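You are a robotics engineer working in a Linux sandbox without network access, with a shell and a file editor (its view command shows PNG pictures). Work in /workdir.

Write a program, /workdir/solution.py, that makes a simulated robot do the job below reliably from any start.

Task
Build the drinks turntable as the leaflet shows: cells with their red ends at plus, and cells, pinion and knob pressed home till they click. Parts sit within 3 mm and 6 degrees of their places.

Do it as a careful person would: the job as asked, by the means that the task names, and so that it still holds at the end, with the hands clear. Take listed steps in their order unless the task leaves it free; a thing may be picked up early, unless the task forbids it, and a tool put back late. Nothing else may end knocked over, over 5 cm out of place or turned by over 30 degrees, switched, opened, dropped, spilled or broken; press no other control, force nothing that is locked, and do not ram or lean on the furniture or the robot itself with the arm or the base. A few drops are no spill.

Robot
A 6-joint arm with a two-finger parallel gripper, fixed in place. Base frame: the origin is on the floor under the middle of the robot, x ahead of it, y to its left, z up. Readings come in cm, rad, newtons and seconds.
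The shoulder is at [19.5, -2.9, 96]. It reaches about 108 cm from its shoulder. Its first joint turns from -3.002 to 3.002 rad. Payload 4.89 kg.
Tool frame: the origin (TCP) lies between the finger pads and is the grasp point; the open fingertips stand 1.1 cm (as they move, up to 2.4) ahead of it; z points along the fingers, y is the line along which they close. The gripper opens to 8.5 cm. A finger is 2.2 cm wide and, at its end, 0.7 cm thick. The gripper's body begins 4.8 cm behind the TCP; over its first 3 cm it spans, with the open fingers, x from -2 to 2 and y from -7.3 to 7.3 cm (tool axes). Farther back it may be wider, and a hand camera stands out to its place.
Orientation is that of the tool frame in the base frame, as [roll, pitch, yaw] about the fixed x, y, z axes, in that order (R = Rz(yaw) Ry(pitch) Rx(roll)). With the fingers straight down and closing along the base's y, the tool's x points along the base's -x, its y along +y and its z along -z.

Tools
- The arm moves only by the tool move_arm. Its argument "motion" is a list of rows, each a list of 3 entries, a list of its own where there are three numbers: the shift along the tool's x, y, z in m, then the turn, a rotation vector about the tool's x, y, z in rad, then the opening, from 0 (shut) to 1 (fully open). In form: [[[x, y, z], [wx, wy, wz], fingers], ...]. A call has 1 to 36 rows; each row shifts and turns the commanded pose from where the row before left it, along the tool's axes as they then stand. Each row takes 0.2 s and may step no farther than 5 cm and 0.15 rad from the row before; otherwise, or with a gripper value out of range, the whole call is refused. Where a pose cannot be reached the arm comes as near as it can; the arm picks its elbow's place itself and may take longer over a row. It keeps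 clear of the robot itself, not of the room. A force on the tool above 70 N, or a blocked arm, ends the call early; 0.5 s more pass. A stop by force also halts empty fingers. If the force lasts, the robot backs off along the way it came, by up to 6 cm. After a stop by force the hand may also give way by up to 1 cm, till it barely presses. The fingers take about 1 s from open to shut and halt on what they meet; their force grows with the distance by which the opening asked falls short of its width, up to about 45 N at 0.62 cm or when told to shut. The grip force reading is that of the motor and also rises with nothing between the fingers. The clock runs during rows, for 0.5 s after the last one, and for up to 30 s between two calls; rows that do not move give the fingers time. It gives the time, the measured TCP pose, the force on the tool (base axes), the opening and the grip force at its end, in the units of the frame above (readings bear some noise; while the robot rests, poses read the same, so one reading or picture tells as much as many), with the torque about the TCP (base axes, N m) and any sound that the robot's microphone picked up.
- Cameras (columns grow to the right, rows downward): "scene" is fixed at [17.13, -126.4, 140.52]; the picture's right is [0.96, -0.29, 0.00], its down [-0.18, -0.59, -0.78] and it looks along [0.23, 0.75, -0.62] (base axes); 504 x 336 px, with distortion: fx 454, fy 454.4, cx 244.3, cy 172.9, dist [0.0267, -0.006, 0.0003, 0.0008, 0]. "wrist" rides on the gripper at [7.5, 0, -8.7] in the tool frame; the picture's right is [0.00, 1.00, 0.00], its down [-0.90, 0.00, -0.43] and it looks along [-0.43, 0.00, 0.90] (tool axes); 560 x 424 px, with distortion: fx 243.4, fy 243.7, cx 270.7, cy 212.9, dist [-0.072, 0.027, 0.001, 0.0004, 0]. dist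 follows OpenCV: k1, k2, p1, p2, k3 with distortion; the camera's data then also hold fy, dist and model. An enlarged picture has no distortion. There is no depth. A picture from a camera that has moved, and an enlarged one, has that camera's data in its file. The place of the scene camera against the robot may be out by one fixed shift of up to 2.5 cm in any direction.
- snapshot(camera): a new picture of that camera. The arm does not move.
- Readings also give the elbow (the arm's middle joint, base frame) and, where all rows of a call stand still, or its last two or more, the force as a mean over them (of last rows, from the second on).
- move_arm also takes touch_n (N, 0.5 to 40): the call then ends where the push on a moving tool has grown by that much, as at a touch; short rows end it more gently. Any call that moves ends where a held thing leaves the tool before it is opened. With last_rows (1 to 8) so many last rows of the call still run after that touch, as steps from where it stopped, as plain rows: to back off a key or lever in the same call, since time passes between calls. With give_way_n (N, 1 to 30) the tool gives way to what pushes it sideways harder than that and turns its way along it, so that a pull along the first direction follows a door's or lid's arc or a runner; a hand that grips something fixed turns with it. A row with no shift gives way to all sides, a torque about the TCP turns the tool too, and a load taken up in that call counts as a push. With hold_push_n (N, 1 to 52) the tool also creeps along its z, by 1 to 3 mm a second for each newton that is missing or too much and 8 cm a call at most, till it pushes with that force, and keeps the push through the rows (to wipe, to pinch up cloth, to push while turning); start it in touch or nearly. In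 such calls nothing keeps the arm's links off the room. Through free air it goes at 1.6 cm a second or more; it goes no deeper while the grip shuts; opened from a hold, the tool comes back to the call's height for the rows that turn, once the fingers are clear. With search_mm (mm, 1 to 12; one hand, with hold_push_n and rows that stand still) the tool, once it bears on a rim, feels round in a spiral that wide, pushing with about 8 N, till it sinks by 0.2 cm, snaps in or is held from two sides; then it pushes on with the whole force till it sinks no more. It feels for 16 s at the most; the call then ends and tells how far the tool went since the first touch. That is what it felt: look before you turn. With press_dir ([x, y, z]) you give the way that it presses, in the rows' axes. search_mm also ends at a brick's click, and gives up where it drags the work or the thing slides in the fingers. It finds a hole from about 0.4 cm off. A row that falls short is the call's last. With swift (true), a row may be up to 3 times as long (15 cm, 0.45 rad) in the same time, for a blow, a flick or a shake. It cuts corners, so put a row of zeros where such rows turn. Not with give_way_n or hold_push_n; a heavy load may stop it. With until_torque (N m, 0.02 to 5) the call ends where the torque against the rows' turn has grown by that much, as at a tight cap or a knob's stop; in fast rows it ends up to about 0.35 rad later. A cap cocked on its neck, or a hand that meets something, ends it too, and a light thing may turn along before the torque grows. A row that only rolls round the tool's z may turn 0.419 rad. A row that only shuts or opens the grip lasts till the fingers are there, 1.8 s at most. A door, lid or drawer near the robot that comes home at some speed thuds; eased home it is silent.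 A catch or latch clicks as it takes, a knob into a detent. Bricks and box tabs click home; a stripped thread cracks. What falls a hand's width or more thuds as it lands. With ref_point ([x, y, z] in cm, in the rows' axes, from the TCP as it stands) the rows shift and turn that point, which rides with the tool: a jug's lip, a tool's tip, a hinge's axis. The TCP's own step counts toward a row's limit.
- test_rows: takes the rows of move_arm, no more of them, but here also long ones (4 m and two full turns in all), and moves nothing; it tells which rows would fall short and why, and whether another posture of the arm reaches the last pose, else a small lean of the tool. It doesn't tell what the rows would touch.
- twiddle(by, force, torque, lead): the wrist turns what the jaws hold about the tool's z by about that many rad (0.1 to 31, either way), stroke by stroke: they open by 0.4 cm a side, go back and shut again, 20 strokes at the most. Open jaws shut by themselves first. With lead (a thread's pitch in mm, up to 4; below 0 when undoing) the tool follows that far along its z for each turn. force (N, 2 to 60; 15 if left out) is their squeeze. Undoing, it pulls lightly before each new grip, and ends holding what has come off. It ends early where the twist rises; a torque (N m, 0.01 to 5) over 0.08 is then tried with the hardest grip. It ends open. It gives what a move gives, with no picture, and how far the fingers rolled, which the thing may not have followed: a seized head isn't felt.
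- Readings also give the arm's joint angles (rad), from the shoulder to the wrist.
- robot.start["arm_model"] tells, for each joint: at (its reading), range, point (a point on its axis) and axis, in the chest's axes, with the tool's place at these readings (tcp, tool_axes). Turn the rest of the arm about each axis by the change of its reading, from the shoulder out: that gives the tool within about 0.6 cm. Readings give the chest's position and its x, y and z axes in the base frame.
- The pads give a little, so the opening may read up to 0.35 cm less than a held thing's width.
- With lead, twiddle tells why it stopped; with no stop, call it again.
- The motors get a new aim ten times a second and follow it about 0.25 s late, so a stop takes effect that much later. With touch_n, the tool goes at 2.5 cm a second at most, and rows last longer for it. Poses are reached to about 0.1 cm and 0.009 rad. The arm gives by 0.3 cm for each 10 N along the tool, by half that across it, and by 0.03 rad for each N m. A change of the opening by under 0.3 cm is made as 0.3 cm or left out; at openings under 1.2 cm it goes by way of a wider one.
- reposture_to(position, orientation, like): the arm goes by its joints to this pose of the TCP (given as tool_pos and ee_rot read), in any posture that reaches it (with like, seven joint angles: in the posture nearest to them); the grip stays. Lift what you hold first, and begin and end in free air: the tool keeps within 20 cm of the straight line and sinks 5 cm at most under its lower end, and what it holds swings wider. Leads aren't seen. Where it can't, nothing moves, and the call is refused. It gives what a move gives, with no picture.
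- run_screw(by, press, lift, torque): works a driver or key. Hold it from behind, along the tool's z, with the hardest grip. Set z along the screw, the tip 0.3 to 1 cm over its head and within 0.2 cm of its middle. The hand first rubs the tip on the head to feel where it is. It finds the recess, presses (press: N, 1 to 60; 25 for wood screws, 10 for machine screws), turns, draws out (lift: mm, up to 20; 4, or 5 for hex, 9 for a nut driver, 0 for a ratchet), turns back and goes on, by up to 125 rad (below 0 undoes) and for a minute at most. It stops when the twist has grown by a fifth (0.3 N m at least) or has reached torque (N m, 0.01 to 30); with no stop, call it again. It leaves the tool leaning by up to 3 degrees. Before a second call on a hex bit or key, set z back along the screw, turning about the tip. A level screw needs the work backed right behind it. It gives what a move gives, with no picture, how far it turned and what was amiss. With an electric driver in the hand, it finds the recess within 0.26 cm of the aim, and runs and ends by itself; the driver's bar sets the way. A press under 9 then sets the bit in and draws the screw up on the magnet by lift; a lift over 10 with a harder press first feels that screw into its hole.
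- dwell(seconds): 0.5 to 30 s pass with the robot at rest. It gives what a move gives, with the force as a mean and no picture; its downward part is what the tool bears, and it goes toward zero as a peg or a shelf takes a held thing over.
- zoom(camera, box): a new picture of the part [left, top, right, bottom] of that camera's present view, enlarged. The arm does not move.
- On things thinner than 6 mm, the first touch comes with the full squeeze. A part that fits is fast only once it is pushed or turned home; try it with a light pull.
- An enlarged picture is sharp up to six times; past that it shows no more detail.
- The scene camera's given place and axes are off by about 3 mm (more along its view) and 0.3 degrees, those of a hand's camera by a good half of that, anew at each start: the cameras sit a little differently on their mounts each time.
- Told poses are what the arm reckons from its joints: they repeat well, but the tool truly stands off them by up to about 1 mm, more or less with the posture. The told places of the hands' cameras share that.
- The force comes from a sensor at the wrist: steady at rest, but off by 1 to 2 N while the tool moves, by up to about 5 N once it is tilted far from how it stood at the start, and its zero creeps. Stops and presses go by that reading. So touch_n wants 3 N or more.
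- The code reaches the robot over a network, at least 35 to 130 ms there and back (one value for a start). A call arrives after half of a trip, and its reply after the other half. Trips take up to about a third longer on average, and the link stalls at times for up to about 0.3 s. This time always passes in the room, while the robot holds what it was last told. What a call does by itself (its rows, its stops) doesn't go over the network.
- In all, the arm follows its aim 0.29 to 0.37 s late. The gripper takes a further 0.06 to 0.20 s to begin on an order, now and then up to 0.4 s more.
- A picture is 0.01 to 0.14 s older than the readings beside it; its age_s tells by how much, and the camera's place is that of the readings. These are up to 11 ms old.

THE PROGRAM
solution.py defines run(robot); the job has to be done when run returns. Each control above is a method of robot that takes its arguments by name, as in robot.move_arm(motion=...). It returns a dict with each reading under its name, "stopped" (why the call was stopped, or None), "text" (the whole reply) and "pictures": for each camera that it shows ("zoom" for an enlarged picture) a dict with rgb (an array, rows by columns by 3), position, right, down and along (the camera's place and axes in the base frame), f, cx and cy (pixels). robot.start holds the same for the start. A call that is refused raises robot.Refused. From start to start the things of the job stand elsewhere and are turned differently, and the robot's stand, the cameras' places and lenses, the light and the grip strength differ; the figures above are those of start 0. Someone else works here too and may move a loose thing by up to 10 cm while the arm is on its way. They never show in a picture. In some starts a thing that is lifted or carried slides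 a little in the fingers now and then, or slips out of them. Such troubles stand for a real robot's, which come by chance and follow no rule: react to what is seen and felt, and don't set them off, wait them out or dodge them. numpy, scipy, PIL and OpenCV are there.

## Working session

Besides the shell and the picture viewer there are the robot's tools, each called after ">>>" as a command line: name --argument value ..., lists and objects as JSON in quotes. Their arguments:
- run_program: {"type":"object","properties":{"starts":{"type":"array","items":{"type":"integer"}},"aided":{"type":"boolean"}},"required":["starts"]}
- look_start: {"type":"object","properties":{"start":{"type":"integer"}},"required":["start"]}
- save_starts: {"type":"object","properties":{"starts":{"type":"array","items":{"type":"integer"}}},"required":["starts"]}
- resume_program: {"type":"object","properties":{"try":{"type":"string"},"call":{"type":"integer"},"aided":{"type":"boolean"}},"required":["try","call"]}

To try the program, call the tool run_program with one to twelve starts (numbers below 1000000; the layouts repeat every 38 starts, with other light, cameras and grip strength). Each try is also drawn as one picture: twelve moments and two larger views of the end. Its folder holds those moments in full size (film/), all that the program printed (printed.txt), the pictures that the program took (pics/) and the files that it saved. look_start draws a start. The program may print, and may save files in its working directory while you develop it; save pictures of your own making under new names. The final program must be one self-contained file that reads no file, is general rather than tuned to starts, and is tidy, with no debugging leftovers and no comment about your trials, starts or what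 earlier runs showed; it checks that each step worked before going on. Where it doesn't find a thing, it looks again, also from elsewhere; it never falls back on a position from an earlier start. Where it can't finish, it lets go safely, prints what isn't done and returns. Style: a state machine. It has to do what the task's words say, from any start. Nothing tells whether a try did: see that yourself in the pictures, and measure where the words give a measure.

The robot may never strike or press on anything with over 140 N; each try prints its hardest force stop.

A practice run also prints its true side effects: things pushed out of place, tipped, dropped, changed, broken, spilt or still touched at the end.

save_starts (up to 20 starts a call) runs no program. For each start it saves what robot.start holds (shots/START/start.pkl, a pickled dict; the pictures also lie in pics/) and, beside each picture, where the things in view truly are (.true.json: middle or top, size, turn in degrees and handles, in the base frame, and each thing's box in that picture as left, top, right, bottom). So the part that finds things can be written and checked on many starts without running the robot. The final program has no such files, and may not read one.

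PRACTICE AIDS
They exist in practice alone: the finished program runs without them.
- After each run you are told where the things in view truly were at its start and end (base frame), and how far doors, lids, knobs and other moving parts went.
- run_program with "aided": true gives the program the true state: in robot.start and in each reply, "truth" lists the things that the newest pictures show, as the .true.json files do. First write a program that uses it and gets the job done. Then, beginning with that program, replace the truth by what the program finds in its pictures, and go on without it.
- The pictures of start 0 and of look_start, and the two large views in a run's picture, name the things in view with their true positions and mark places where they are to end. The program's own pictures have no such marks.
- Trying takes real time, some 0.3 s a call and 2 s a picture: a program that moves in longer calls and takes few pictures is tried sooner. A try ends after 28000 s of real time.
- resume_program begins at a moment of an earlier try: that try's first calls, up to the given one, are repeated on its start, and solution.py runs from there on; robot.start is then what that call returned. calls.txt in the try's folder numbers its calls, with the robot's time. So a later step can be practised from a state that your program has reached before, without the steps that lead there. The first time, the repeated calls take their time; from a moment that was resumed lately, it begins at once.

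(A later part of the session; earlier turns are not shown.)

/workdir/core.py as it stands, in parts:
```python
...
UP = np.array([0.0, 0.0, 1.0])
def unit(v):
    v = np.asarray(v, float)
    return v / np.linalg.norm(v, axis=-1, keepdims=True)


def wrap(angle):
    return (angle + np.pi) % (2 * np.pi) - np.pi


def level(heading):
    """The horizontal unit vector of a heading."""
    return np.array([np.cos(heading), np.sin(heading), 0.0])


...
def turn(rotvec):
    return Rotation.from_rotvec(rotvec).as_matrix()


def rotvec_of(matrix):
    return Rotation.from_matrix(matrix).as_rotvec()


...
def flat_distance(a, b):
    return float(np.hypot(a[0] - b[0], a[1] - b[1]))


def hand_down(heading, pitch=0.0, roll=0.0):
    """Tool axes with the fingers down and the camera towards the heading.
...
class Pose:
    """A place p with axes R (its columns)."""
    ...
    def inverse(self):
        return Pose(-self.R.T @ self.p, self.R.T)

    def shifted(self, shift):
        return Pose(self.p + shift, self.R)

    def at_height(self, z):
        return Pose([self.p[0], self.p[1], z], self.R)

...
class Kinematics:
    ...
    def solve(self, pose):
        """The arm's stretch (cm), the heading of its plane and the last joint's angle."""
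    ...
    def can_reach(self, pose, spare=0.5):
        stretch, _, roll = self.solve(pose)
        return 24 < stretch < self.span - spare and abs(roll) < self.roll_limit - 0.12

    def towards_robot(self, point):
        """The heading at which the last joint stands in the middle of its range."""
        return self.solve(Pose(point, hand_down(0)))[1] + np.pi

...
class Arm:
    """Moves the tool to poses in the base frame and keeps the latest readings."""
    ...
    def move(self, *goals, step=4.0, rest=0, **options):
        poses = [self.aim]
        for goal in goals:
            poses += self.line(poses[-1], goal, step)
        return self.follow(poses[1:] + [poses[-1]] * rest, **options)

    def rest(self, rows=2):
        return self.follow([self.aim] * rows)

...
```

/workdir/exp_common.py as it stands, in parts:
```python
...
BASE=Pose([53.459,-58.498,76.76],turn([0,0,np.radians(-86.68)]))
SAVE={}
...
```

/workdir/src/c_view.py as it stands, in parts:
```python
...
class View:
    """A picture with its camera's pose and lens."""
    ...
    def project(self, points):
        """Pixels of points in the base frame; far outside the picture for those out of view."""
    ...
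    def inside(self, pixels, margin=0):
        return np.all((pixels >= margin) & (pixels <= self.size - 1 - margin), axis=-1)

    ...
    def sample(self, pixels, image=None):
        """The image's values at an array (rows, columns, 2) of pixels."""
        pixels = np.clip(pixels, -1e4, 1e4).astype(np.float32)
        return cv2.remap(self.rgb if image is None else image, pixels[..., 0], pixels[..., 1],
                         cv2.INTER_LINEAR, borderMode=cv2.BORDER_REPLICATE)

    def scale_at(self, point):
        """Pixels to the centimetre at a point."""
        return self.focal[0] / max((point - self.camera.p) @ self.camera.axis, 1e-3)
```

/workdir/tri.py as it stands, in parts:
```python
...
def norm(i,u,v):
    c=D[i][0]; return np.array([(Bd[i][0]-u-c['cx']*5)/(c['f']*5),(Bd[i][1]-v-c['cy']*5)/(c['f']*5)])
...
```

View /workdir/tmp/m.png

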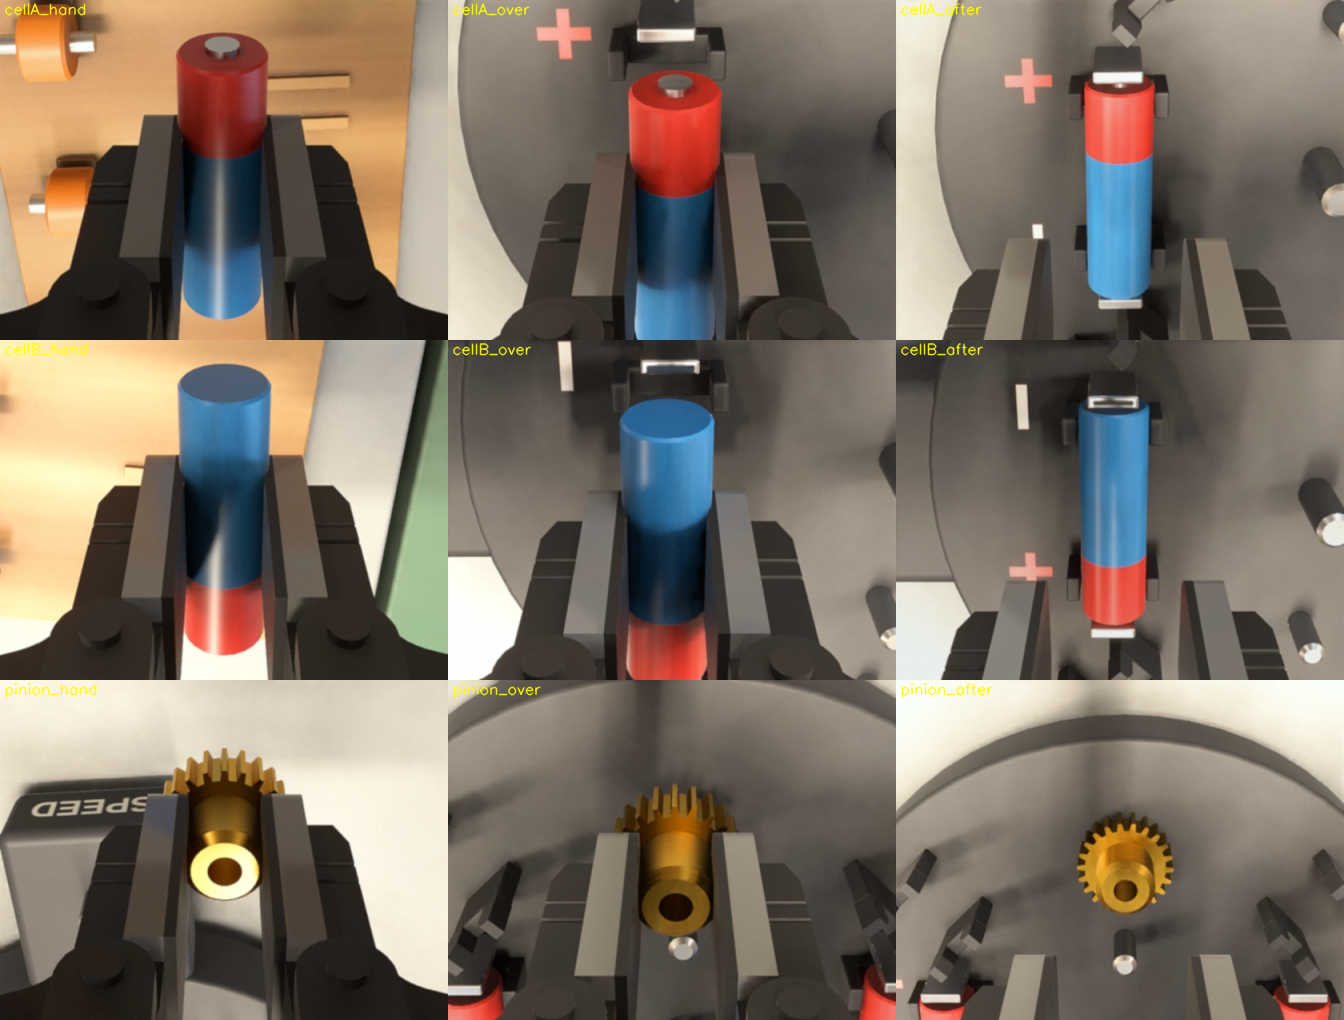

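```bash
cd /workdir; cat >> src/c_view.py <<'EOF'

    @functools.cached_property
    def tones(self):
        """Colours on a scale on which an edge weighs much the same in light and in shade."""
        return cv2.GaussianBlur(np.log(self.rgb.astype(np.float32) + 25), (0, 0), 0.8)

    @functools.cached_property
    def brightness(self):
        return self.tones.mean(axis=2)


# ---------------------------------------------------------------- fitting outlines to edges

EDGE_STEP = 0.5
EDGE_CONTRAST = 0.012


def polygon_outline(corners, spacing, trim=0.0):
    """Points and tangents along a chain of corners, without the last bit at each corner."""
    points, tangents = [], []
    for a, b in zip(corners[:-1], corners[1:]):
        a, b = np.array(a, float), np.array(b, float)
        length = np.linalg.norm(b - a) - 2 * trim
        count = max(1, round(length / spacing))
        direction = unit(b - a)
        points.append(a + direction * (trim + (np.arange(count)[:, None] + 0.5) * length / count))
        tangents.append(np.tile(direction, (count, 1)))
    return np.vstack(points), np.vstack(tangents)


def circle_outline(radius, z, spacing):
    count = int(np.clip(2 * np.pi * radius / spacing, 12, 160))
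    a = (np.arange(count) + 0.5) * 2 * np.pi / count
    return (np.column_stack([radius * np.cos(a), radius * np.sin(a), np.full(count, z)]),
            np.column_stack([-np.sin(a), np.cos(a), np.zeros(count)]))


def joined(outlines):
    return tuple(np.vstack(column) for column in zip(*outlines))


def edge_strengths(view, pixels, normals, reach):
    """The strength of the edges met on a line across each outline point, and their offsets."""
    steps = np.arange(-reach - 1, reach + 1.01, EDGE_STEP)
    line = pixels[:, None] + normals[:, None] * steps[:, None]
    along = normals[:, None, ::-1] * [1, -1]
    profile = sum(view.sample(line + k * along, view.tones) for k in (-1.2, 0, 1.2)) / 3
    change = np.sqrt(np.mean((profile[:, 2:] - profile[:, :-2]) ** 2, axis=2)) / (2 * EDGE_STEP)
    return change, steps[1:-1]


def nearest_edges(view, pixels, normals, reach):
    """For each outline point the offset of the edge that suits it best, and that edge's weight."""
    change, steps = edge_strengths(view, pixels, normals, reach)
    left, middle, right = change[:, :-2], change[:, 1:-1], change[:, 2:]
    clear = np.where((middle >= left) & (middle > right), middle / (middle + 3 * EDGE_CONTRAST), 0)
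    best = np.argmax(clear * np.exp(-0.5 * (steps[1:-1] / (0.8 * reach)) ** 2), axis=1)
    rows = np.arange(len(pixels))
    a, b, c = left[rows, best], middle[rows, best], right[rows, best]
    between = np.clip(0.5 * (a - c) / np.minimum(a - 2 * b + c, -1e-9), -0.5, 0.5)
    return steps[1:-1][best] + EDGE_STEP * between, np.where(b > EDGE_CONTRAST, clear[rows, best], 0)


def drawn(view, pose, points, tangents):
    """An outline in the picture: the points that lie in it, their pixels and their normals."""
    pixels = view.project(pose(points))
    ahead = view.project(pose(points + 0.01 * tangents)) - pixels
    keep = view.inside(pixels, 3) & (np.linalg.norm(ahead, axis=1) > 1e-6)
    return points[keep], pixels[keep], unit(ahead[keep])[:, ::-1] * [1, -1]


def nudged(pose, motion):
    """A pose after a small shift and a small turn about its own place, in base axes."""
    return Pose(pose.p + motion[:3], turn(motion[3:]) @ pose.R)


def freedoms(shifts=(), turns=()):
    """The small motions that a fit may use, as rows of a shift and a turn."""
    return np.array([[*s, 0, 0, 0] for s in shifts] + [[0, 0, 0, *t] for t in turns], float)


@dataclass
class Fit:
    pose: Pose
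    support: float
    count: int


def fit_outline(views, outline, pose, free, reaches, tight=1.0):
    """Moves a pose along its freedoms until outline(view, pose) lies on the views' edges.

    The support is the share of the outline that ends within tight pixels of an edge.
    """
    support, count = 0.0, 0
    for reach in reaches:
        rates, offsets, weights = [], [], []
        for view in views:
            points, pixels, normals = drawn(view, pose, *outline(view, pose))
            if len(points) == 0:
                continue
            offset, weight = nearest_edges(view, pixels, normals, reach)
            moved = [view.project(nudged(pose, 1e-4 * f)(points)) - pixels for f in free]
            rates.append(np.einsum('fnk,nk->nf', np.array(moved), normals) / 1e-4)
            offsets.append(offset)
            weights.append(weight)
        if sum(map(len, offsets)) < 12:
            return Fit(pose, 0.0, 0)
        rates, offsets, weights = np.vstack(rates), np.concatenate(offsets), np.concatenate(weights)
        step = np.zeros(len(free))
        for spread in max(0.2 * reach, 0.5) * np.array([3, 2, 1.4, 1, 1, 1]):
            w = weights / (1 + ((offsets - rates @ step) / spread) ** 2) ** 2
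            normal = rates.T @ (rates * w[:, None])
            damping = 1e-3 * np.diag(np.diag(normal)) + 10 * np.eye(len(free))
            step = np.linalg.solve(normal + damping, rates.T @ (w * offsets))
        pose = nudged(pose, step @ free)
        count = len(offsets)
        support = float(np.mean((np.abs(offsets - rates @ step) < tight) & (weights > 0)))
    return Fit(pose, support, count)
EOF
cat > src/head.py <<'EOF'
import functools
from dataclasses import dataclass

import cv2
import numpy as np
from scipy.optimize import least_squares
from scipy.spatial.transform import Rotation

EOF
cat > src/d_base.py <<'EOF'
# ---------------------------------------------------------------- the turntable's base
# Its frame: the origin is the middle of the deck, x points to the plus marks, -y along the tab.

DECK_HEIGHT = 2.8
DECK_RADIUS = 9.0
TAB_HALF_WIDTH = 2.6
TAB_END = 14.2
MARK_X, MARK_Y = 2.08, 6.71
SLIDING = freedoms(np.eye(3)[:2], [UP])
STANDING = freedoms(np.eye(3), [UP])


def flat_pose(p, heading):
    return Pose(p, turn(heading * UP))


@functools.cache
def marks_outline():
    long, short = 0.52, 0.135
    arm = np.array([[short, -short, 0], [long, -short, 0], [long, short, 0], [short, short, 0]])
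    plus = joined(polygon_outline(arm @ turn(k * np.pi / 2 * UP).T, 0.08, 0.06) for k in range(4))
    minus = polygon_outline([[-0.51, -0.125, 0], [0.51, -0.125, 0], [0.51, 0.125, 0],
                             [-0.51, 0.125, 0], [-0.51, -0.125, 0]], 0.08, 0.06)
    return joined((points + [side * MARK_X, end * MARK_Y, 0], tangents)
                  for side, (points, tangents) in ((1, plus), (-1, minus)) for end in (1, -1))


def base_silhouette(view, pose):
    """The base's outline against the table: its foot on the camera's side, its top beyond."""
    rim = circle_outline(DECK_RADIUS - 0.03, 0, 0.5)
    beside_tab = (rim[0][:, 1] > 0) | (np.abs(rim[0][:, 0]) > TAB_HALF_WIDTH + 0.8)
    w = TAB_HALF_WIDTH
    tab = polygon_outline([[-w, -9, 0], [-w, -TAB_END, 0], [w, -TAB_END, 0], [w, -9, 0]], 0.3, 0.5)
    points, tangents = joined([(rim[0][beside_tab], rim[1][beside_tab]), tab])
    facing = np.sum(np.cross(tangents, UP) * (pose.inverse()(view.camera.p) - points), axis=1) > 0
    points[:, 2] = np.where(facing, -DECK_HEIGHT + 0.05, -0.1)
    return points, tangents


def grid(centre, half, spacing):
    """Points (rows, columns, 3) on a level square round a centre."""
    steps = np.arange(-half, half + spacing / 2, spacing)
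    x, y = np.meshgrid(steps, steps, indexing='ij')
    return np.asarray(centre, float) + np.stack([x, y, np.zeros_like(x)], -1)


def strongest(points, scores, apart, count):
    """The best-scoring points that lie at least a given distance apart."""
    scores, picked = scores.copy(), []
    while len(picked) < count and len(scores) and scores.max() > 0:
        best = np.argmax(scores)
        picked.append((points[best], float(scores[best])))
        scores[np.linalg.norm(points[:, :2] - points[best, :2], axis=1) < apart] = 0
    return picked


def dark_disc_scores(view, centres, radius, height, margin):
    """How well a dark disc whose top lies at each of the centres stands out from its ground."""
    scores = np.zeros(len(centres))
    normals = np.array([level(a) for a in np.arange(32) * np.pi / 16])
    seen = np.nonzero(view.inside(view.project(centres)))[0]
    for part in np.array_split(seen, len(seen) // 8000 + 1) if len(seen) else []:
        c = centres[part, None]
        facing = np.sum((view.camera.p - c) * normals, axis=2) > radius
        drop = facing[..., None] * height * UP
        outer = view.project(c - drop + normals * (radius + margin))
        inner = view.project(c - drop + normals * (radius - margin))
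        ground = view.sample(outer, view.brightness)
        step = np.minimum(ground - view.sample(inner, view.brightness),
                          ground - view.sample(view.project(c + normals * 0.7 * radius), view.brightness))
        scores[part] = np.mean(np.clip(step / 0.4, -0.5, 1) * view.inside(outer), axis=1)
    return scores


def tab_heading(view, centre):
    """The base's heading from where its dark tab sticks out, and how clearly it does."""
    headings = np.radians(np.arange(0, 360, 2))
    axes = np.array([turn(h * UP) for h in headings])

    def tone(xs, ys):
        points = np.array([[x, y, 0] for x in xs for y in ys])
        return view.sample(view.project(centre + np.einsum('hij,nj->hni', axes, points)), view.brightness)

    tab = np.quantile(tone((-2, -1, 1, 2), (-10, -11, -12.5, -13.5)), 0.8, axis=1)
    beside = np.mean(tone((-6, -4.5, -3.4, 3.4, 4.5, 6), (-10.5, -12, -13.5)), axis=1)
    best = np.argmax(beside - tab)
    return headings[best], float((beside - tab)[best])


def base_candidates(view, centres, spacing):
    """Rough poses of the base in a picture, the likeliest first."""
    scores = dark_disc_scores(view, centres, DECK_RADIUS, DECK_HEIGHT, max(0.5, 0.8 * spacing))
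    found = []
    for centre, score in strongest(centres, scores, 8, 5):
        heading, clearness = tab_heading(view, centre)
        if score > 0.35:
            found.append((score + np.clip(clearness, 0, 0.4), flat_pose(centre, heading)))
    return [pose for _, pose in sorted(found, key=lambda item: -item[0])]


def fit_marks(view, pose):
    """The base's exact pose from the plus and minus marks on its deck."""
    reach = 0.2 * view.scale_at(pose.p)
    points, tangents = marks_outline()
    inner = points - 0.09 * np.cross(tangents, UP)
    outer = points + 0.15 * np.cross(tangents, UP)
    red = view.tones[..., 0]
    shifts = grid([0, 0, 0], 0.6, 0.06).reshape(-1, 1, 3)
    best = (-np.inf, pose)
    for spin in np.radians(np.arange(-4, 4.1, 0.5)):
        guess = nudged(pose, np.r_[0, 0, 0, spin * UP])
        step = (view.sample(view.project(guess(inner[::3]) + shifts), red)
                - view.sample(view.project(guess(outer[::3]) + shifts), red))
        scores = np.clip(step, -0.25, 0.25).mean(axis=1)
        if scores.max() > best[0]:
            best = (scores.max(), guess.shifted(shifts[scores.argmax(), 0]))
    return fit_outline([view], lambda *_: (points, tangents), best[1], STANDING,
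                       [reach, 0.6 * reach, 2.0, 2.0])
EOF
cat > mkcore.sh <<'EOF'
cd /workdir; python3 - <<'P'
import glob
open('core.py','w').write('\n\n'.join(open(f).read().strip('\n')+'\n' for f in ['src/head.py']+sorted(glob.glob('src/[a-y]_*.py'))))
P
EOF
sh mkcore.sh; cat > devtools.py <<'EOF'
from core import *
import pickle,json
def start(i): return pickle.load(open(f'/workdir/shots/{i}/start.pkl','rb'))
def truth(i):
    T={};seen=set()
    for c in ('scene','wrist'):
        for t in json.load(open(f'/workdir/shots/{i%38}/pics/000_{c}.true.json'))['things']:
            k=(t['name'],tuple(t['centre']))
            if k not in seen: seen.add(k); T.setdefault(t['name'],[]).append(t)
    return T
def truebase(i):
    b=truth(i)['turntable base'][0]; y=np.radians(b['yaw']); B=flat_pose(np.array(b['centre'])+2.6*level(y+np.pi/2),y); B.p[2]=76.8; return B
def overlay(view,pose,outline,k=1,im=None,col=(0,255,0)):
    if im is None: im=cv2.resize(view.rgb,None,fx=k,fy=k,interpolation=cv2.INTER_CUBIC)
    for u in view.project(pose(outline[0])):
        if np.abs(u).max()<5000: cv2.circle(im,(int(((u[0]+.5)*k-.5)*16),int(((u[1]+.5)*k-.5)*16)),10,col,-1,cv2.LINE_AA,4)
    return im
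EOF
python3 -c "
from devtools import *
import time
for i in range(38):
    d=start(i); v=View(d['pictures']['scene']); t=time.time()
    G=grid([6,0,76.8],110,1.0).reshape(-1,3); r=np.hypot(G[:,0]-6,G[:,1]); G=G[(r>35)&(r<105)]
    C=base_candidates(v,G,1.0); B=truebase(i)
    print(i,[(round(flat_distance(c.p,B.p),1),round(np.degrees(wrap(c.heading-B.heading)))) for c in C],round(time.time()-t,2))
"
```

```text
0 [(2.5, 7), (60.9, 35), (27.2, 81)] 0.37
1 [(1.7, 7), (141.5, -53), (27.1, 59)] 0.38
2 [(0.9, 118), (60.3, -108), (27.3, -112)] 0.34
3 [(1.6, -2), (25.0, -150)] 0.19
4 [(2.0, -5), (67.5, 147), (25.5, 57)] 0.25
5 [(3.3, 8), (106.2, 26), (28.9, 60)] 0.25
6 [(1.2, -2), (23.2, -112)] 0.15
7 [(1.4, 4), (125.6, 66), (57.4, -112), (27.7, -106)] 0.29
8 [(1.8, 7), (136.7, 97), (28.6, 123)] 0.29
9 [(1.7, 5), (77.4, 161), (25.2, 173)] 0.27
10 [(0.2, 0), (22.9, 58)] 0.16
11 [(0.7, 5), (95.0, 65), (25.3, -149)] 0.29
12 [(0.6, -13), (105.6, -91), (26.2, -97)] 0.28
13 [(2.5, 6), (28.6, 62)] 0.31
14 [(2.6, 10), (137.8, -48), (28.6, 62)] 0.32
15 [(2.5, 5), (95.7, 67), (91.5, -135), (27.9, 37)] 0.22
16 [(2.0, 9), (75.4, 59), (118.1, -75), (157.4, 51), (23.6, 145)] 0.33
17 [(0.4, -6), (25.7, 118)] 0.14
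18 [(4.3, 9), (137.4, -127), (26.8, 167), (128.2, 137)] 0.29
19 [(2.1, 8), (124.4, 34), (28.8, 90), (58.3, -108)] 0.25
20 [(3.4, 4), (122.0, -82), (89.7, 66), (153.2, 58), (24.9, 166)] 0.31
21 [(1.6, 5), (88.4, 47), (73.8, 95), (28.1, 31)] 0.21
22 [(1.6, 6), (103.6, -20), (38.7, 118), (25.5, 90)] 0.23
23 [(3.2, 7), (24.7, 167)] 0.34
24 [(1.0, 6), (107.7, 36), (66.0, -122), (73.7, 10), (25.7, 154)] 0.32
25 [(1.2, 11), (64.8, 41), (27.5, 69)] 0.27
26 [(1.6, -4), (24.2, 98), (44.8, -66)] 0.15
27 [(1.1, 5)] 0.29
28 [(1.7, 7), (67.3, 59), (27.7, 81)] 0.38
29 [(2.8, 4), (117.1, -80), (72.5, -2), (125.3, 42), (29.0, 48)] 0.29
30 [(1.3, 18), (28.8, -44)] 0.37
31 [(0.7, 1), (80.4, 53), (76.1, -135), (56.6, 47), (26.3, 167)] 0.21
32 [(2.8, 4), (120.1, -84), (136.5, -36), (23.5, 46)] 0.28
33 [(1.7, 10), (76.3, 36), (171.4, -68), (27.3, 68)] 0.47
34 [(2.0, 7), (24.4, 85)] 0.25
35 [(2.2, 4), (22.2, 74)] 0.32
36 [(2.9, 4), (38.4, -122), (56.0, 66), (26.6, 58)] 0.32
37 [(2.4, 3), (24.3, -173), (166.7, -21)] 0.43
```

```bash
cd /workdir; cat > src/f_eyes.py <<'EOF'
# ---------------------------------------------------------------- the hand's camera

FREE_SIGHT = 0.18


class Eyes:
    """Aims the hand's camera, takes pictures and knows how the camera really sits on its mount."""

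    def __init__(self, robot, arm):
        self.robot, self.arm = robot, arm
        self.lens = robot.start['pictures']['wrist']
        self.mount = arm.pose.inverse() @ View(self.lens).told
        self.correction = Pose(np.zeros(3))

    def tool_of(self, view):
        return view.told @ self.mount.inverse()

    def viewpoint(self, target, distance, heading=None, slant=0.0, aside=FREE_SIGHT):
        """A tool pose within reach from which the camera sees the target clear of the fingers.

        The camera lies towards the heading and sees the target at aside + slant from above.
        """
        kinematics = self.arm.kinematics
        inward = kinematics.towards_robot(target)
        heading = inward if heading is None else inward + np.clip(wrap(heading - inward), -2.75, 2.75)
        axes = hand_down(heading, -slant)
        sight = axes @ [-np.sin(aside), 0, np.cos(aside)]
        offset = -distance * sight - axes @ self.mount.p
        for lean in np.arange(0, 0.9, 0.04):
            tip = turn(lean * level(inward + np.pi / 2))
            pose = Pose(target + tip @ offset, tip @ axes)
            if kinematics.can_reach(pose, 1.0):
                break
        return pose

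    def whole(self, camera='wrist'):
        picture = self.robot.snapshot(camera=camera)['pictures'][camera]
        return View(picture, self.correction if camera == 'wrist' else None)

    def enlarged(self, target, radius):
        """An enlarged picture that holds a ball round the target."""
        frame = View(self.lens)
        frame.camera = self.arm.pose @ self.mount @ self.correction
        corners = frame.project(target + radius * np.vstack([frame.camera.R.T[:2], -frame.camera.R.T[:2]]))
        share = np.clip(np.max(np.ptp(corners, axis=0) / frame.size), 1 / 6, 0.98)
        half = share * frame.size / 2
        middle = np.clip((corners.min(axis=0) + corners.max(axis=0)) / 2, half, frame.size - half)
        box = [float(v) for v in (*(middle - half), *(middle + half))]
        return View(self.robot.zoom(camera='wrist', box=box)['pictures']['zoom'], self.correction)

    def calibrate(self, sightings):
        """Finds the camera's true seat from several (view, base pose) of the base at rest."""
        data = []
        for view, pose in sightings:
            points, pixels, normals = drawn(view, pose, *marks_outline())
            offsets, weights = nearest_edges(view, pixels, normals, 2.0)
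            good = weights > 0
            data.append((view, points[good], (pixels + normals * offsets[:, None])[good], normals[good]))

        def unpack(x):
            return Pose(x[:3], turn(x[3:6])), nudged(sightings[0][1], x[6:] @ STANDING)

        def misses(x):
            correction, base = unpack(x)
            rows = [x[:3] / 0.2, x[3:6] / 0.004]
            for view, points, pixels, normals in data:
                view.camera = view.told @ correction
                rows.append(np.sum((view.project(base(points)) - pixels) * normals, axis=1) / 3)
            return np.concatenate(rows)

        solved = least_squares(misses, np.zeros(10), x_scale=[1] * 3 + [0.02] * 3 + [1] * 3 + [0.05])
        self.correction, base = unpack(solved.x)
        return base, 3 * float(np.sqrt(np.mean(solved.fun[6:] ** 2)))
EOF
sh mkcore.sh
cat >> exp_common.py <<'EOF'
def look_base(a,e,B,heading=None,slant=0.0,dist=23):
    P=e.viewpoint(B.p,dist,heading,slant)
    a.move(a.aim.at_height(max(88,a.aim.p[2])),P,rest=2)
    v=e.enlarged(B.p,7.8); f=fit_marks(v,B); m=a.pose.inverse()@v.told
    print('base',f.pose.p.round(3),np.degrees(f.pose.heading).round(2),round(f.support,2),f.count,'mount',m.p.round(3),rotvec_of(e.mount.R.T@m.R).round(4))
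    return v,f.pose
def survey(robot,a,e):
    v=View(robot.start['pictures']['scene'])
    G=grid([6,0,76.8],110,1.0).reshape(-1,3); r=np.hypot(G[:,0]-6,G[:,1]); G=G[(r>35)&(r<105)]
    B=base_candidates(v,G,1.0)[0]
    P=e.viewpoint(B.p,36); a.move(a.aim.at_height(max(a.aim.p[2],P.p[2])),P,rest=1)
    v=e.whole(); SAVE['overview']=v
    B=base_candidates(v,grid(B.p,12,0.3).reshape(-1,3),0.3)[0]
    f=fit_outline([v],base_silhouette,B,SLIDING,[6,4,2,2]); B=f.pose; print('rough',B.p.round(2),np.degrees(B.heading).round(1),f.support)
    S=[]; h=a.kinematics.towards_robot(B.p)
    for dh,sl in ((0,0),(0,0.5),(2.1,0),(-2.1,0)):
        v,B=look_base(a,e,B,h+dh,sl); S.append((v,B))
    B,rms=e.calibrate(S); print('calib',e.correction.p.round(3),rotvec_of(e.correction.R).round(4),B.p.round(3),np.degrees(B.heading).round(2),rms)
    for v,_ in S:
        f=fit_marks(v,B); print('   ',(f.pose.p-B.p).round(3),np.degrees(f.pose.heading-B.heading).round(2),f.support)
    SAVE['calib']=S
    return B
EOF
cat core.py exp_common.py > solution.py; cat >> solution.py <<'EOF'
def run(robot):
    a=Arm(robot); e=Eyes(robot,a); print(e.mount.p)
    B=survey(robot,a,e)
    pickle.dump({k:([(v.rgb,b.p,b.R) for v,b in S] if k=='calib' else S.rgb) for k,S in SAVE.items()},open('save.pkl','wb'))
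EOF
```

```text
(no output)
```

>>> run_program --starts '[0,6,17]' --aided true

```text
start 0: the program ran to its end; ended at 23 s after 10 calls; force stops 0; side effects: none; picture: runs/010_start0/film.png
truly, at the start (base frame, cm): turntable base middle [50.9, -58.7, 76.4], turned -87.0 degrees; large gear middle [32.5, -43.5, 75.2], turned -51.0 degrees; blue gear middle [28.0, -56.3, 75.0], turned -25.0 degrees; orange roller middle [42.3, -42.7, 75.5], turned 178.0 degrees; orange roller middle [47.8, -42.9, 75.5], turned -2.0 degrees; orange roller middle [53.5, -43.2, 75.5], turned 178.0 degrees; orange roller middle [59.1, -43.4, 75.5], turned 178.0 degrees; turntable platter middle [47.1, -83.2, 75.6], turned 177.0 degrees; brass pinion middle [34.7, -55.2, 75.0], turned -37.0 degrees; speed knob middle [30.2, -63.3, 75.0], turned 110.0 degrees; battery cell middle [41.1, -37.8, 75.2], turned 175.0 degrees; battery cell middle [50.3, -35.5, 75.2], turned 4.0 degrees
truly, at the end (base frame, cm): turntable base middle [50.9, -58.7, 76.4], turned -87.0 degrees; large gear middle [32.5, -43.5, 75.2], turned -51.0 degrees; blue gear middle [28.0, -56.3, 75.0], turned -25.0 degrees; orange roller middle [42.3, -42.7, 75.5], turned 178.0 degrees; orange roller middle [47.8, -42.9, 75.5], turned -2.0 degrees; orange roller middle [53.5, -43.2, 75.5], turned 178.0 degrees; orange roller middle [59.1, -43.4, 75.5], turned 178.0 degrees; turntable platter middle [47.1, -83.2, 75.6], turned 177.0 degrees; brass pinion middle [34.7, -55.2, 75.0], turned -37.0 degrees; speed knob middle [30.2, -63.3, 75.0], turned 110.0 degrees; battery cell middle [41.1, -37.8, 75.2], turned 175.0 degrees; battery cell middle [50.3, -35.5, 75.2], turned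 4.0 degrees; parts board middle [50.8, -39.0, 74.3], turned -92.0 degrees; leaflet middle [77.2, -62.1, 87.3], turned -91.0 degrees; carton inner wall middle [41.5, -22.9, 74.1], turned to 0.0 degrees (shut 90.0, open 0.0); carton wall top middle [41.5, -20.7, 74.1], turned to 0.0 degrees (shut 90.0, open 0.0)
truly, parts that move: carton inner wall turns from 90 (shut) to 0 (open) degrees: 0 at the start, 0 to 0 on the way, 0 at the end; carton wall top turns from 90 (shut) to 0 (open) degrees: 0 at the start, 0 to 0 on the way, 0 at the end; carton right front ear turns from 90 (shut) to 0 (open) degrees: 0 at the start, 0 to 0 on the way, 0 at the end
[ 7.56000634e+00  7.16099509e-03 -8.63999727e+00]
rough [ 53.42 -58.76  76.8 ] -86.7 0.9
base [ 53.541 -58.716  76.735] -86.52 0.91 116 mount [ 7.555 -0.075 -8.695] [ 0.0009  0.0013 -0.0014]
base [ 53.53  -58.761  76.835] -86.67 0.99 116 mount [ 7.557 -0.117 -8.687] [-0.      0.0019  0.0002]
base [ 53.659 -58.297  76.75 ] -86.51 0.97 116 mount [ 7.532  0.071 -8.695] [-0.0009  0.0005 -0.0005]
base [ 53.223 -58.415  76.721] -86.64 0.92 107 mount [ 7.445e+00 -5.000e-03 -8.685e+00] [ 0.001  -0.0006 -0.0009]
calib [ 0.026 -0.166 -0.137] [0.0018 0.0011 0.002 ] [ 53.473 -58.491  76.776] -86.62 0.4649565972946591
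    [0.005 0.025 0.005] 0.02 0.9568965517241379
    [-0.003 -0.015 -0.018] -0.03 0.9655172413793104
    [0.001 0.016 0.011] 0.01 0.9310344827586207
    [ 0.002 -0.007  0.002] 0.03 0.9813084112149533

start 6: the program ran to its end; ended at 23 s after 10 calls; force stops 0; side effects: none; picture: runs/010_start6/film.png
truly, at the start (base frame, cm): turntable base middle [51.5, -73.2, 76.4], turned -90.0 degrees; large gear middle [30.3, -46.9, 75.2], turned -101.0 degrees; blue gear middle [29.1, -60.6, 75.0], turned 53.0 degrees; orange roller middle [37.6, -59.1, 75.5], turned -179.0 degrees; orange roller middle [43.1, -59.0, 75.5], turned 1.0 degrees; orange roller middle [48.8, -58.9, 75.5], turned -179.0 degrees; orange roller middle [54.4, -58.8, 75.5], turned -179.0 degrees; turntable platter middle [42.0, -94.8, 75.6], turned -169.0 degrees; brass pinion middle [36.2, -71.1, 75.0], turned 152.0 degrees; speed knob middle [35.8, -78.1, 75.0], turned -83.0 degrees; battery cell middle [33.9, -46.6, 74.7], turned 53.0 degrees; battery cell middle [59.8, -43.1, 74.7], turned 134.0 degrees; leaflet middle [76.9, -20.5, 87.3], turned -90.0 degrees; yellow tin middle [59.5, -26.5, 75.3], turned -90.0 degrees; purple flask middle [59.5, -13.0, 75.3], turned 0.0 degrees; carton right side middle [51.6, -24.1, 74.1], turned to 0.0 degrees (shut 90.0, open 0.0)
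truly, at the end (base frame, cm): turntable base middle [51.5, -73.2, 76.4], turned -90.0 degrees; large gear middle [30.3, -46.9, 75.2], turned -101.0 degrees; blue gear middle [29.1, -60.6, 75.0], turned 53.0 degrees; orange roller middle [43.1, -59.0, 75.5], turned 1.0 degrees; orange roller middle [48.8, -58.9, 75.5], turned -179.0 degrees; orange roller middle [54.4, -58.8, 75.5], turned -179.0 degrees; turntable platter middle [42.0, -94.8, 75.6], turned -169.0 degrees; brass pinion middle [36.2, -71.1, 75.0], turned 152.0 degrees; speed knob middle [35.8, -78.1, 75.0], turned -83.0 degrees; battery cell middle [33.9, -46.6, 74.7], turned 53.0 degrees; battery cell middle [59.8, -43.1, 74.7], turned 134.0 degrees; parts board middle [45.9, -55.0, 74.3], turned -89.0 degrees; leaflet middle [77.4, -70.2, 87.3], turned -89.0 degrees; carton inner wall middle [41.5, -37.9, 74.1], turned to 0.0 degrees (shut 90.0, open 0.0); carton wall top middle [41.5, -35.7, 74.1], turned to 0.0 degrees (shut 90.0, open 0.0); carton front wall middle [41.5, -33.5, 74.1], turned to -0.0 degrees (shut 90.0, open 0.0)
truly, parts that move: carton right side turns from 90 (shut) to 0 (open) degrees: 0 at the start, 0 to 0 on the way, 0 at the end; carton inner wall turns from 90 (shut) to 0 (open) degrees: 0 at the start, 0 to 0 on the way, 0 at the end; carton wall top turns from 90 (shut) to 0 (open) degrees: 0 at the start, 0 to 0 on the way, 0 at the end; carton right front ear turns from 90 (shut) to 0 (open) degrees: 0 at the start, 0 to 0 on the way, 0 at the end; carton front wall turns from 90 (shut) to 0 (open) degrees: -0 at the start, -0 to -0 on the way, -0 at the end
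[ 7.54005414 -0.04181554 -8.67994441]
rough [ 53.7  -73.27  76.8 ] -88.9 0.8857142857142857
base [ 53.786 -73.302  76.792] -89.61 1.0 116 mount [ 7.468 -0.063 -8.665] [-0.0017 -0.0006 -0.0017]
base [ 53.793 -73.322  76.751] -89.62 1.0 116 mount [ 7.478 -0.062 -8.641] [-0.0015 -0.0009 -0.0016]
base [ 54.202 -73.389  76.794] -89.61 1.0 116 mount [ 7.556 -0.016 -8.675] [-0.0003  0.0002  0.001 ]
base [ 54.064 -72.972  76.81 ] -89.64 0.98 95 mount [ 7.468  0.022 -8.665] [-0.0022  0.0002 -0.001 ]
calib [0.197 0.018 0.018] [0.     0.0018 0.0011] [ 54.017 -73.224  76.784] -89.63 0.33398726548174373
    [0.002 0.003 0.005] 0.0 1.0
    [ 0.007 -0.008 -0.018] 0.02 1.0
    [-0.002 -0.005 -0.003] -0.0 1.0
    [-0.001  0.014  0.013] -0.02 0.9789473684210527

start 17: the program ran to its end; ended at 23 s after 10 calls; force stops 0; side effects: none; picture: runs/010_start17/film.png
truly, at the start (base frame, cm): turntable base middle [66.2, 54.6, 76.4], turned -2.0 degrees; large gear middle [34.7, 37.8, 75.2], turned 59.0 degrees; blue gear middle [64.3, 37.4, 75.0], turned -8.0 degrees; orange roller middle [51.5, 46.8, 75.5], turned -92.0 degrees; orange roller middle [51.7, 52.3, 75.5], turned 88.0 degrees; orange roller middle [51.9, 58.0, 75.5], turned -92.0 degrees; orange roller middle [52.1, 63.6, 75.5], turned -92.0 degrees; turntable platter middle [92.2, 50.1, 75.6], turned -64.0 degrees; brass pinion middle [58.4, 36.3, 75.0], turned 113.0 degrees; speed knob middle [78.4, 34.5, 75.0], turned 10.0 degrees; battery cell middle [37.8, 48.6, 74.7], turned 110.0 degrees; battery cell middle [41.4, 73.9, 74.7], turned 133.0 degrees; carton middle [14.2, 46.5, 74.1], turned 90.0 degrees; carton front wall middle [23.5, 46.5, 74.1], turned to -0.0 degrees (shut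 90.0, open 0.0); carton wall top middle [25.7, 46.5, 74.1], turned to 0.0 degrees (shut 90.0, open 0.0); carton right side middle [14.2, 56.6, 74.1], turned to 0.0 degrees (shut 90.0, open 0.0)
truly, at the end (base frame, cm): turntable base middle [66.2, 54.6, 76.4], turned -2.0 degrees; large gear middle [34.7, 37.8, 75.2], turned 59.0 degrees; blue gear middle [64.3, 37.4, 75.0], turned -8.0 degrees; orange roller middle [51.5, 46.8, 75.5], turned -92.0 degrees; orange roller middle [51.7, 52.3, 75.5], turned 88.0 degrees; orange roller middle [51.9, 58.0, 75.5], turned -92.0 degrees; orange roller middle [52.1, 63.6, 75.5], turned -92.0 degrees; turntable platter middle [92.2, 50.1, 75.6], turned -64.0 degrees; brass pinion middle [58.4, 36.3, 75.0], turned 113.0 degrees; speed knob middle [78.4, 34.5, 75.0], turned 10.0 degrees; battery cell middle [37.8, 48.6, 74.7], turned 110.0 degrees; parts board middle [47.8, 55.3, 74.3], turned -2.0 degrees; leaflet middle [72.1, 79.8, 87.3], turned 1.0 degrees; carton inner wall middle [27.9, 46.5, 74.1], turned to 0.0 degrees (shut 90.0, open 0.0); carton wall top middle [25.7, 46.5, 74.1], turned to 0.0 degrees (shut 90.0, open 0.0)
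truly, parts that move: carton front wall turns from 90 (shut) to 0 (open) degrees: -0 at the start, -0 to -0 on the way, -0 at the end; carton wall top turns from 90 (shut) to 0 (open) degrees: 0 at the start, 0 to 0 on the way, 0 at the end; carton right side turns from 90 (shut) to 0 (open) degrees: 0 at the start, 0 to 0 on the way, 0 at the end; carton inner wall turns from 90 (shut) to 0 (open) degrees: 0 at the start, 0 to 0 on the way, 0 at the end
[ 7.51999123 -0.0282134  -8.68998481]
rough [66.28 56.99 76.8 ] -2.4 0.8214285714285714
base [66.368 57.08  76.601] -2.0 1.0 116 mount [ 7.534 -0.063 -8.705] [-0.0009 -0.001  -0.0007]
base [66.439 57.132 76.654] -1.94 0.99 116 mount [ 7.533 -0.047 -8.697] [-0.0007 -0.0012  0.0003]
base [66.415 57.285 76.575] -2.03 0.95 116 mount [ 7.567  0.034 -8.667] [ 0.0004 -0.0036 -0.0017]
base [66.203 57.207 76.542] -2.05 0.98 87 mount [ 7.43   0.022 -8.665] [ 0.0026 -0.0022 -0.001 ]
calib [ 0.155  0.134 -0.198] [ 0.0002 -0.001  -0.002 ] [66.334 57.194 76.825] -1.91 0.4008149112196403
    [-0.007  0.001  0.006] -0.0 1.0
    [-0.025 -0.006  0.034] 0.03 0.9913793103448276
    [ 0.001 -0.001 -0.013] -0.03 0.9741379310344828
    [-0.007 -0.012 -0.048] -0.04 0.9770114942528736
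```

```bash
cd /workdir; cat core.py exp_common.py > solution.py; cat >> solution.py <<'EOF'
def run(robot):
    a=Arm(robot); e=Eyes(robot,a)
    B=BASE
    P=e.viewpoint(B.p,23); a.move(a.aim.at_height(104),P.at_height(104),P,rest=2)
    M=Pose([7.5,0,-8.7])
    def rep(t):
        v=e.enlarged(B.p,7.8); f=fit_marks(v,B); c=(a.aim@M).p
        print(t,'read-aim',(a.pose.p-a.aim.p).round(2),'readcam-aim',((a.pose@M).p-c).round(2),'toldcam-aim',(v.told.p-c).round(2),'base',(f.pose.p-B.p).round(3),'rot',rotvec_of(v.told.R@(a.aim@e.mount).R.T).round(4))
    rep('arr')
    for i in range(6): a.move(a.aim.shifted([0.03,0,0]),rest=1); rep('+x')
    for i in range(6): a.move(a.aim.shifted([-0.03,0,0]),rest=1); rep('-x')
    for d in ([3,0,0],[0,3,0],[-3,0,0],[0,-3,0],[0,0,3]):
        a.move(P.shifted(d),P,rest=2); rep('far')
EOF
```

```text
(no output)
```

>>> run_program --starts '[0]' --aided true

```text
start 0: the program ran to its end; ended at 29 s after 36 calls; force stops 0; side effects: none; picture: runs/011_start0/film.png
truly, at the start (base frame, cm): turntable base middle [50.9, -58.7, 76.4], turned -87.0 degrees; large gear middle [32.5, -43.5, 75.2], turned -51.0 degrees; blue gear middle [28.0, -56.3, 75.0], turned -25.0 degrees; orange roller middle [42.3, -42.7, 75.5], turned 178.0 degrees; orange roller middle [47.8, -42.9, 75.5], turned -2.0 degrees; orange roller middle [53.5, -43.2, 75.5], turned 178.0 degrees; orange roller middle [59.1, -43.4, 75.5], turned 178.0 degrees; turntable platter middle [47.1, -83.2, 75.6], turned 177.0 degrees; brass pinion middle [34.7, -55.2, 75.0], turned -37.0 degrees; speed knob middle [30.2, -63.3, 75.0], turned 110.0 degrees; battery cell middle [41.1, -37.8, 75.2], turned 175.0 degrees; battery cell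 middle [50.3, -35.5, 75.2], turned 4.0 degrees
truly, at the end (base frame, cm): turntable base middle [50.9, -58.7, 76.4], turned -87.0 degrees; large gear middle [32.5, -43.5, 75.2], turned -51.0 degrees; blue gear middle [28.0, -56.3, 75.0], turned -25.0 degrees; orange roller middle [42.3, -42.7, 75.5], turned 178.0 degrees; orange roller middle [47.8, -42.9, 75.5], turned -2.0 degrees; orange roller middle [53.5, -43.2, 75.5], turned 178.0 degrees; orange roller middle [59.1, -43.4, 75.5], turned 178.0 degrees; turntable platter middle [47.1, -83.2, 75.6], turned 177.0 degrees; brass pinion middle [34.7, -55.2, 75.0], turned -37.0 degrees; speed knob middle [30.2, -63.3, 75.0], turned 110.0 degrees; battery cell middle [41.1, -37.8, 75.2], turned 175.0 degrees; battery cell middle [50.3, -35.5, 75.2], turned 4.0 degrees; leaflet middle [77.2, -62.1, 87.3], turned -91.0 degrees; parts board middle [50.8, -39.0, 74.3], turned -92.0 degrees; carton inner wall middle [41.5, -22.9, 74.1], turned to 0.0 degrees (shut 90.0, open 0.0)
truly, parts that move: carton inner wall turns from 90 (shut) to 0 (open) degrees: 0 at the start, 0 to 0 on the way, 0 at the end
base [ 0.069 -0.258 -0.051] rot [-0.0014 -0.0013  0.0012]
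+x read-aim [-0.07 -0.02  0.03] readcam-aim [-0.09 -0.01  0.02] toldcam-aim [-0.17 -0.01 -0.03] base [ 0.069 -0.265 -0.054] rot [-0.0014 -0.0013  0.0012]
+x read-aim [0.05 0.04 0.02] readcam-aim [0.03 0.05 0.01] toldcam-aim [-0.07  0.08 -0.03] base [ 0.069 -0.233 -0.05 ] rot [-0.0013 -0.0012  0.0011]
+x read-aim [0.01 0.03 0.03] readcam-aim [-0.01  0.04  0.02] toldcam-aim [-0.1   0.08 -0.03] base [ 0.071 -0.23  -0.051] rot [-0.0014 -0.0013  0.0011]
+x read-aim [-0.02  0.03  0.03] readcam-aim [-0.04  0.04  0.02] toldcam-aim [-0.13  0.08 -0.03] base [ 0.072 -0.238 -0.052] rot [-0.0014 -0.0013  0.0011]
+x read-aim [-0.05  0.03  0.03] readcam-aim [-0.07  0.04  0.02] toldcam-aim [-0.16  0.08 -0.03] base [ 0.07  -0.23  -0.051] rot [-0.0014 -0.0012  0.0011]
-x read-aim [-0.02  0.03  0.03] readcam-aim [-0.04  0.04  0.02] toldcam-aim [-0.13  0.08 -0.03] base [ 0.072 -0.233 -0.051] rot [-0.0014 -0.0013  0.0011]
-x read-aim [0.01 0.03 0.03] readcam-aim [-0.01  0.04  0.02] toldcam-aim [-0.1   0.08 -0.03] base [ 0.072 -0.229 -0.05 ] rot [-0.0013 -0.0013  0.0011]
-x read-aim [0.04 0.03 0.03] readcam-aim [0.02 0.04 0.02] toldcam-aim [-0.07  0.08 -0.03] base [ 0.071 -0.23  -0.051] rot [-0.0014 -0.0012  0.0011]
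-x read-aim [0.07 0.03 0.03] readcam-aim [0.05 0.04 0.02] toldcam-aim [-0.05  0.08 -0.03] base [ 0.062 -0.237 -0.052] rot [-0.0014 -0.0012  0.0011]
-x read-aim [ 0.02 -0.01  0.03] readcam-aim [-0.   -0.    0.02] toldcam-aim [-0.09  0.03 -0.03] base [ 0.089 -0.231 -0.041] rot [-0.0013 -0.0013  0.0015]
-x read-aim [ 0.05 -0.01  0.02] readcam-aim [ 0.03 -0.    0.01] toldcam-aim [-0.06  0.03 -0.03] base [ 0.09  -0.232 -0.036] rot [-0.0012 -0.0013  0.0015]
far read-aim [ 0.04 -0.    0.03] readcam-aim [0.01 0.01 0.01] toldcam-aim [-0.07  0.04 -0.03] base [ 0.089 -0.235 -0.037] rot [-0.0013 -0.0014  0.0019]
far read-aim [ 0.01 -0.06 -0.03] readcam-aim [-0.01 -0.05 -0.04] toldcam-aim [-0.08 -0.03 -0.08] base [ 0.094 -0.239 -0.036] rot [-0.0015 -0.0013  0.0012]
far read-aim [ 0.04  0.03 -0.02] readcam-aim [ 0.02  0.04 -0.03] toldcam-aim [-0.07  0.04 -0.08] base [ 0.093 -0.243 -0.062] rot [-0.0013 -0.0012  0.0015]
far read-aim [-0.02 -0.04  0.03] readcam-aim [-0.04 -0.01  0.  ] toldcam-aim [-0.09 -0.02 -0.05] base [ 0.109 -0.247 -0.055] rot [-0.0015 -0.0015  0.001 ]
far read-aim [-0.01  0.01  0.  ] readcam-aim [-0.03  0.02 -0.01] toldcam-aim [-0.08  0.03 -0.08] base [ 0.103 -0.248 -0.062] rot [-0.0014 -0.0014  0.0012]
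```

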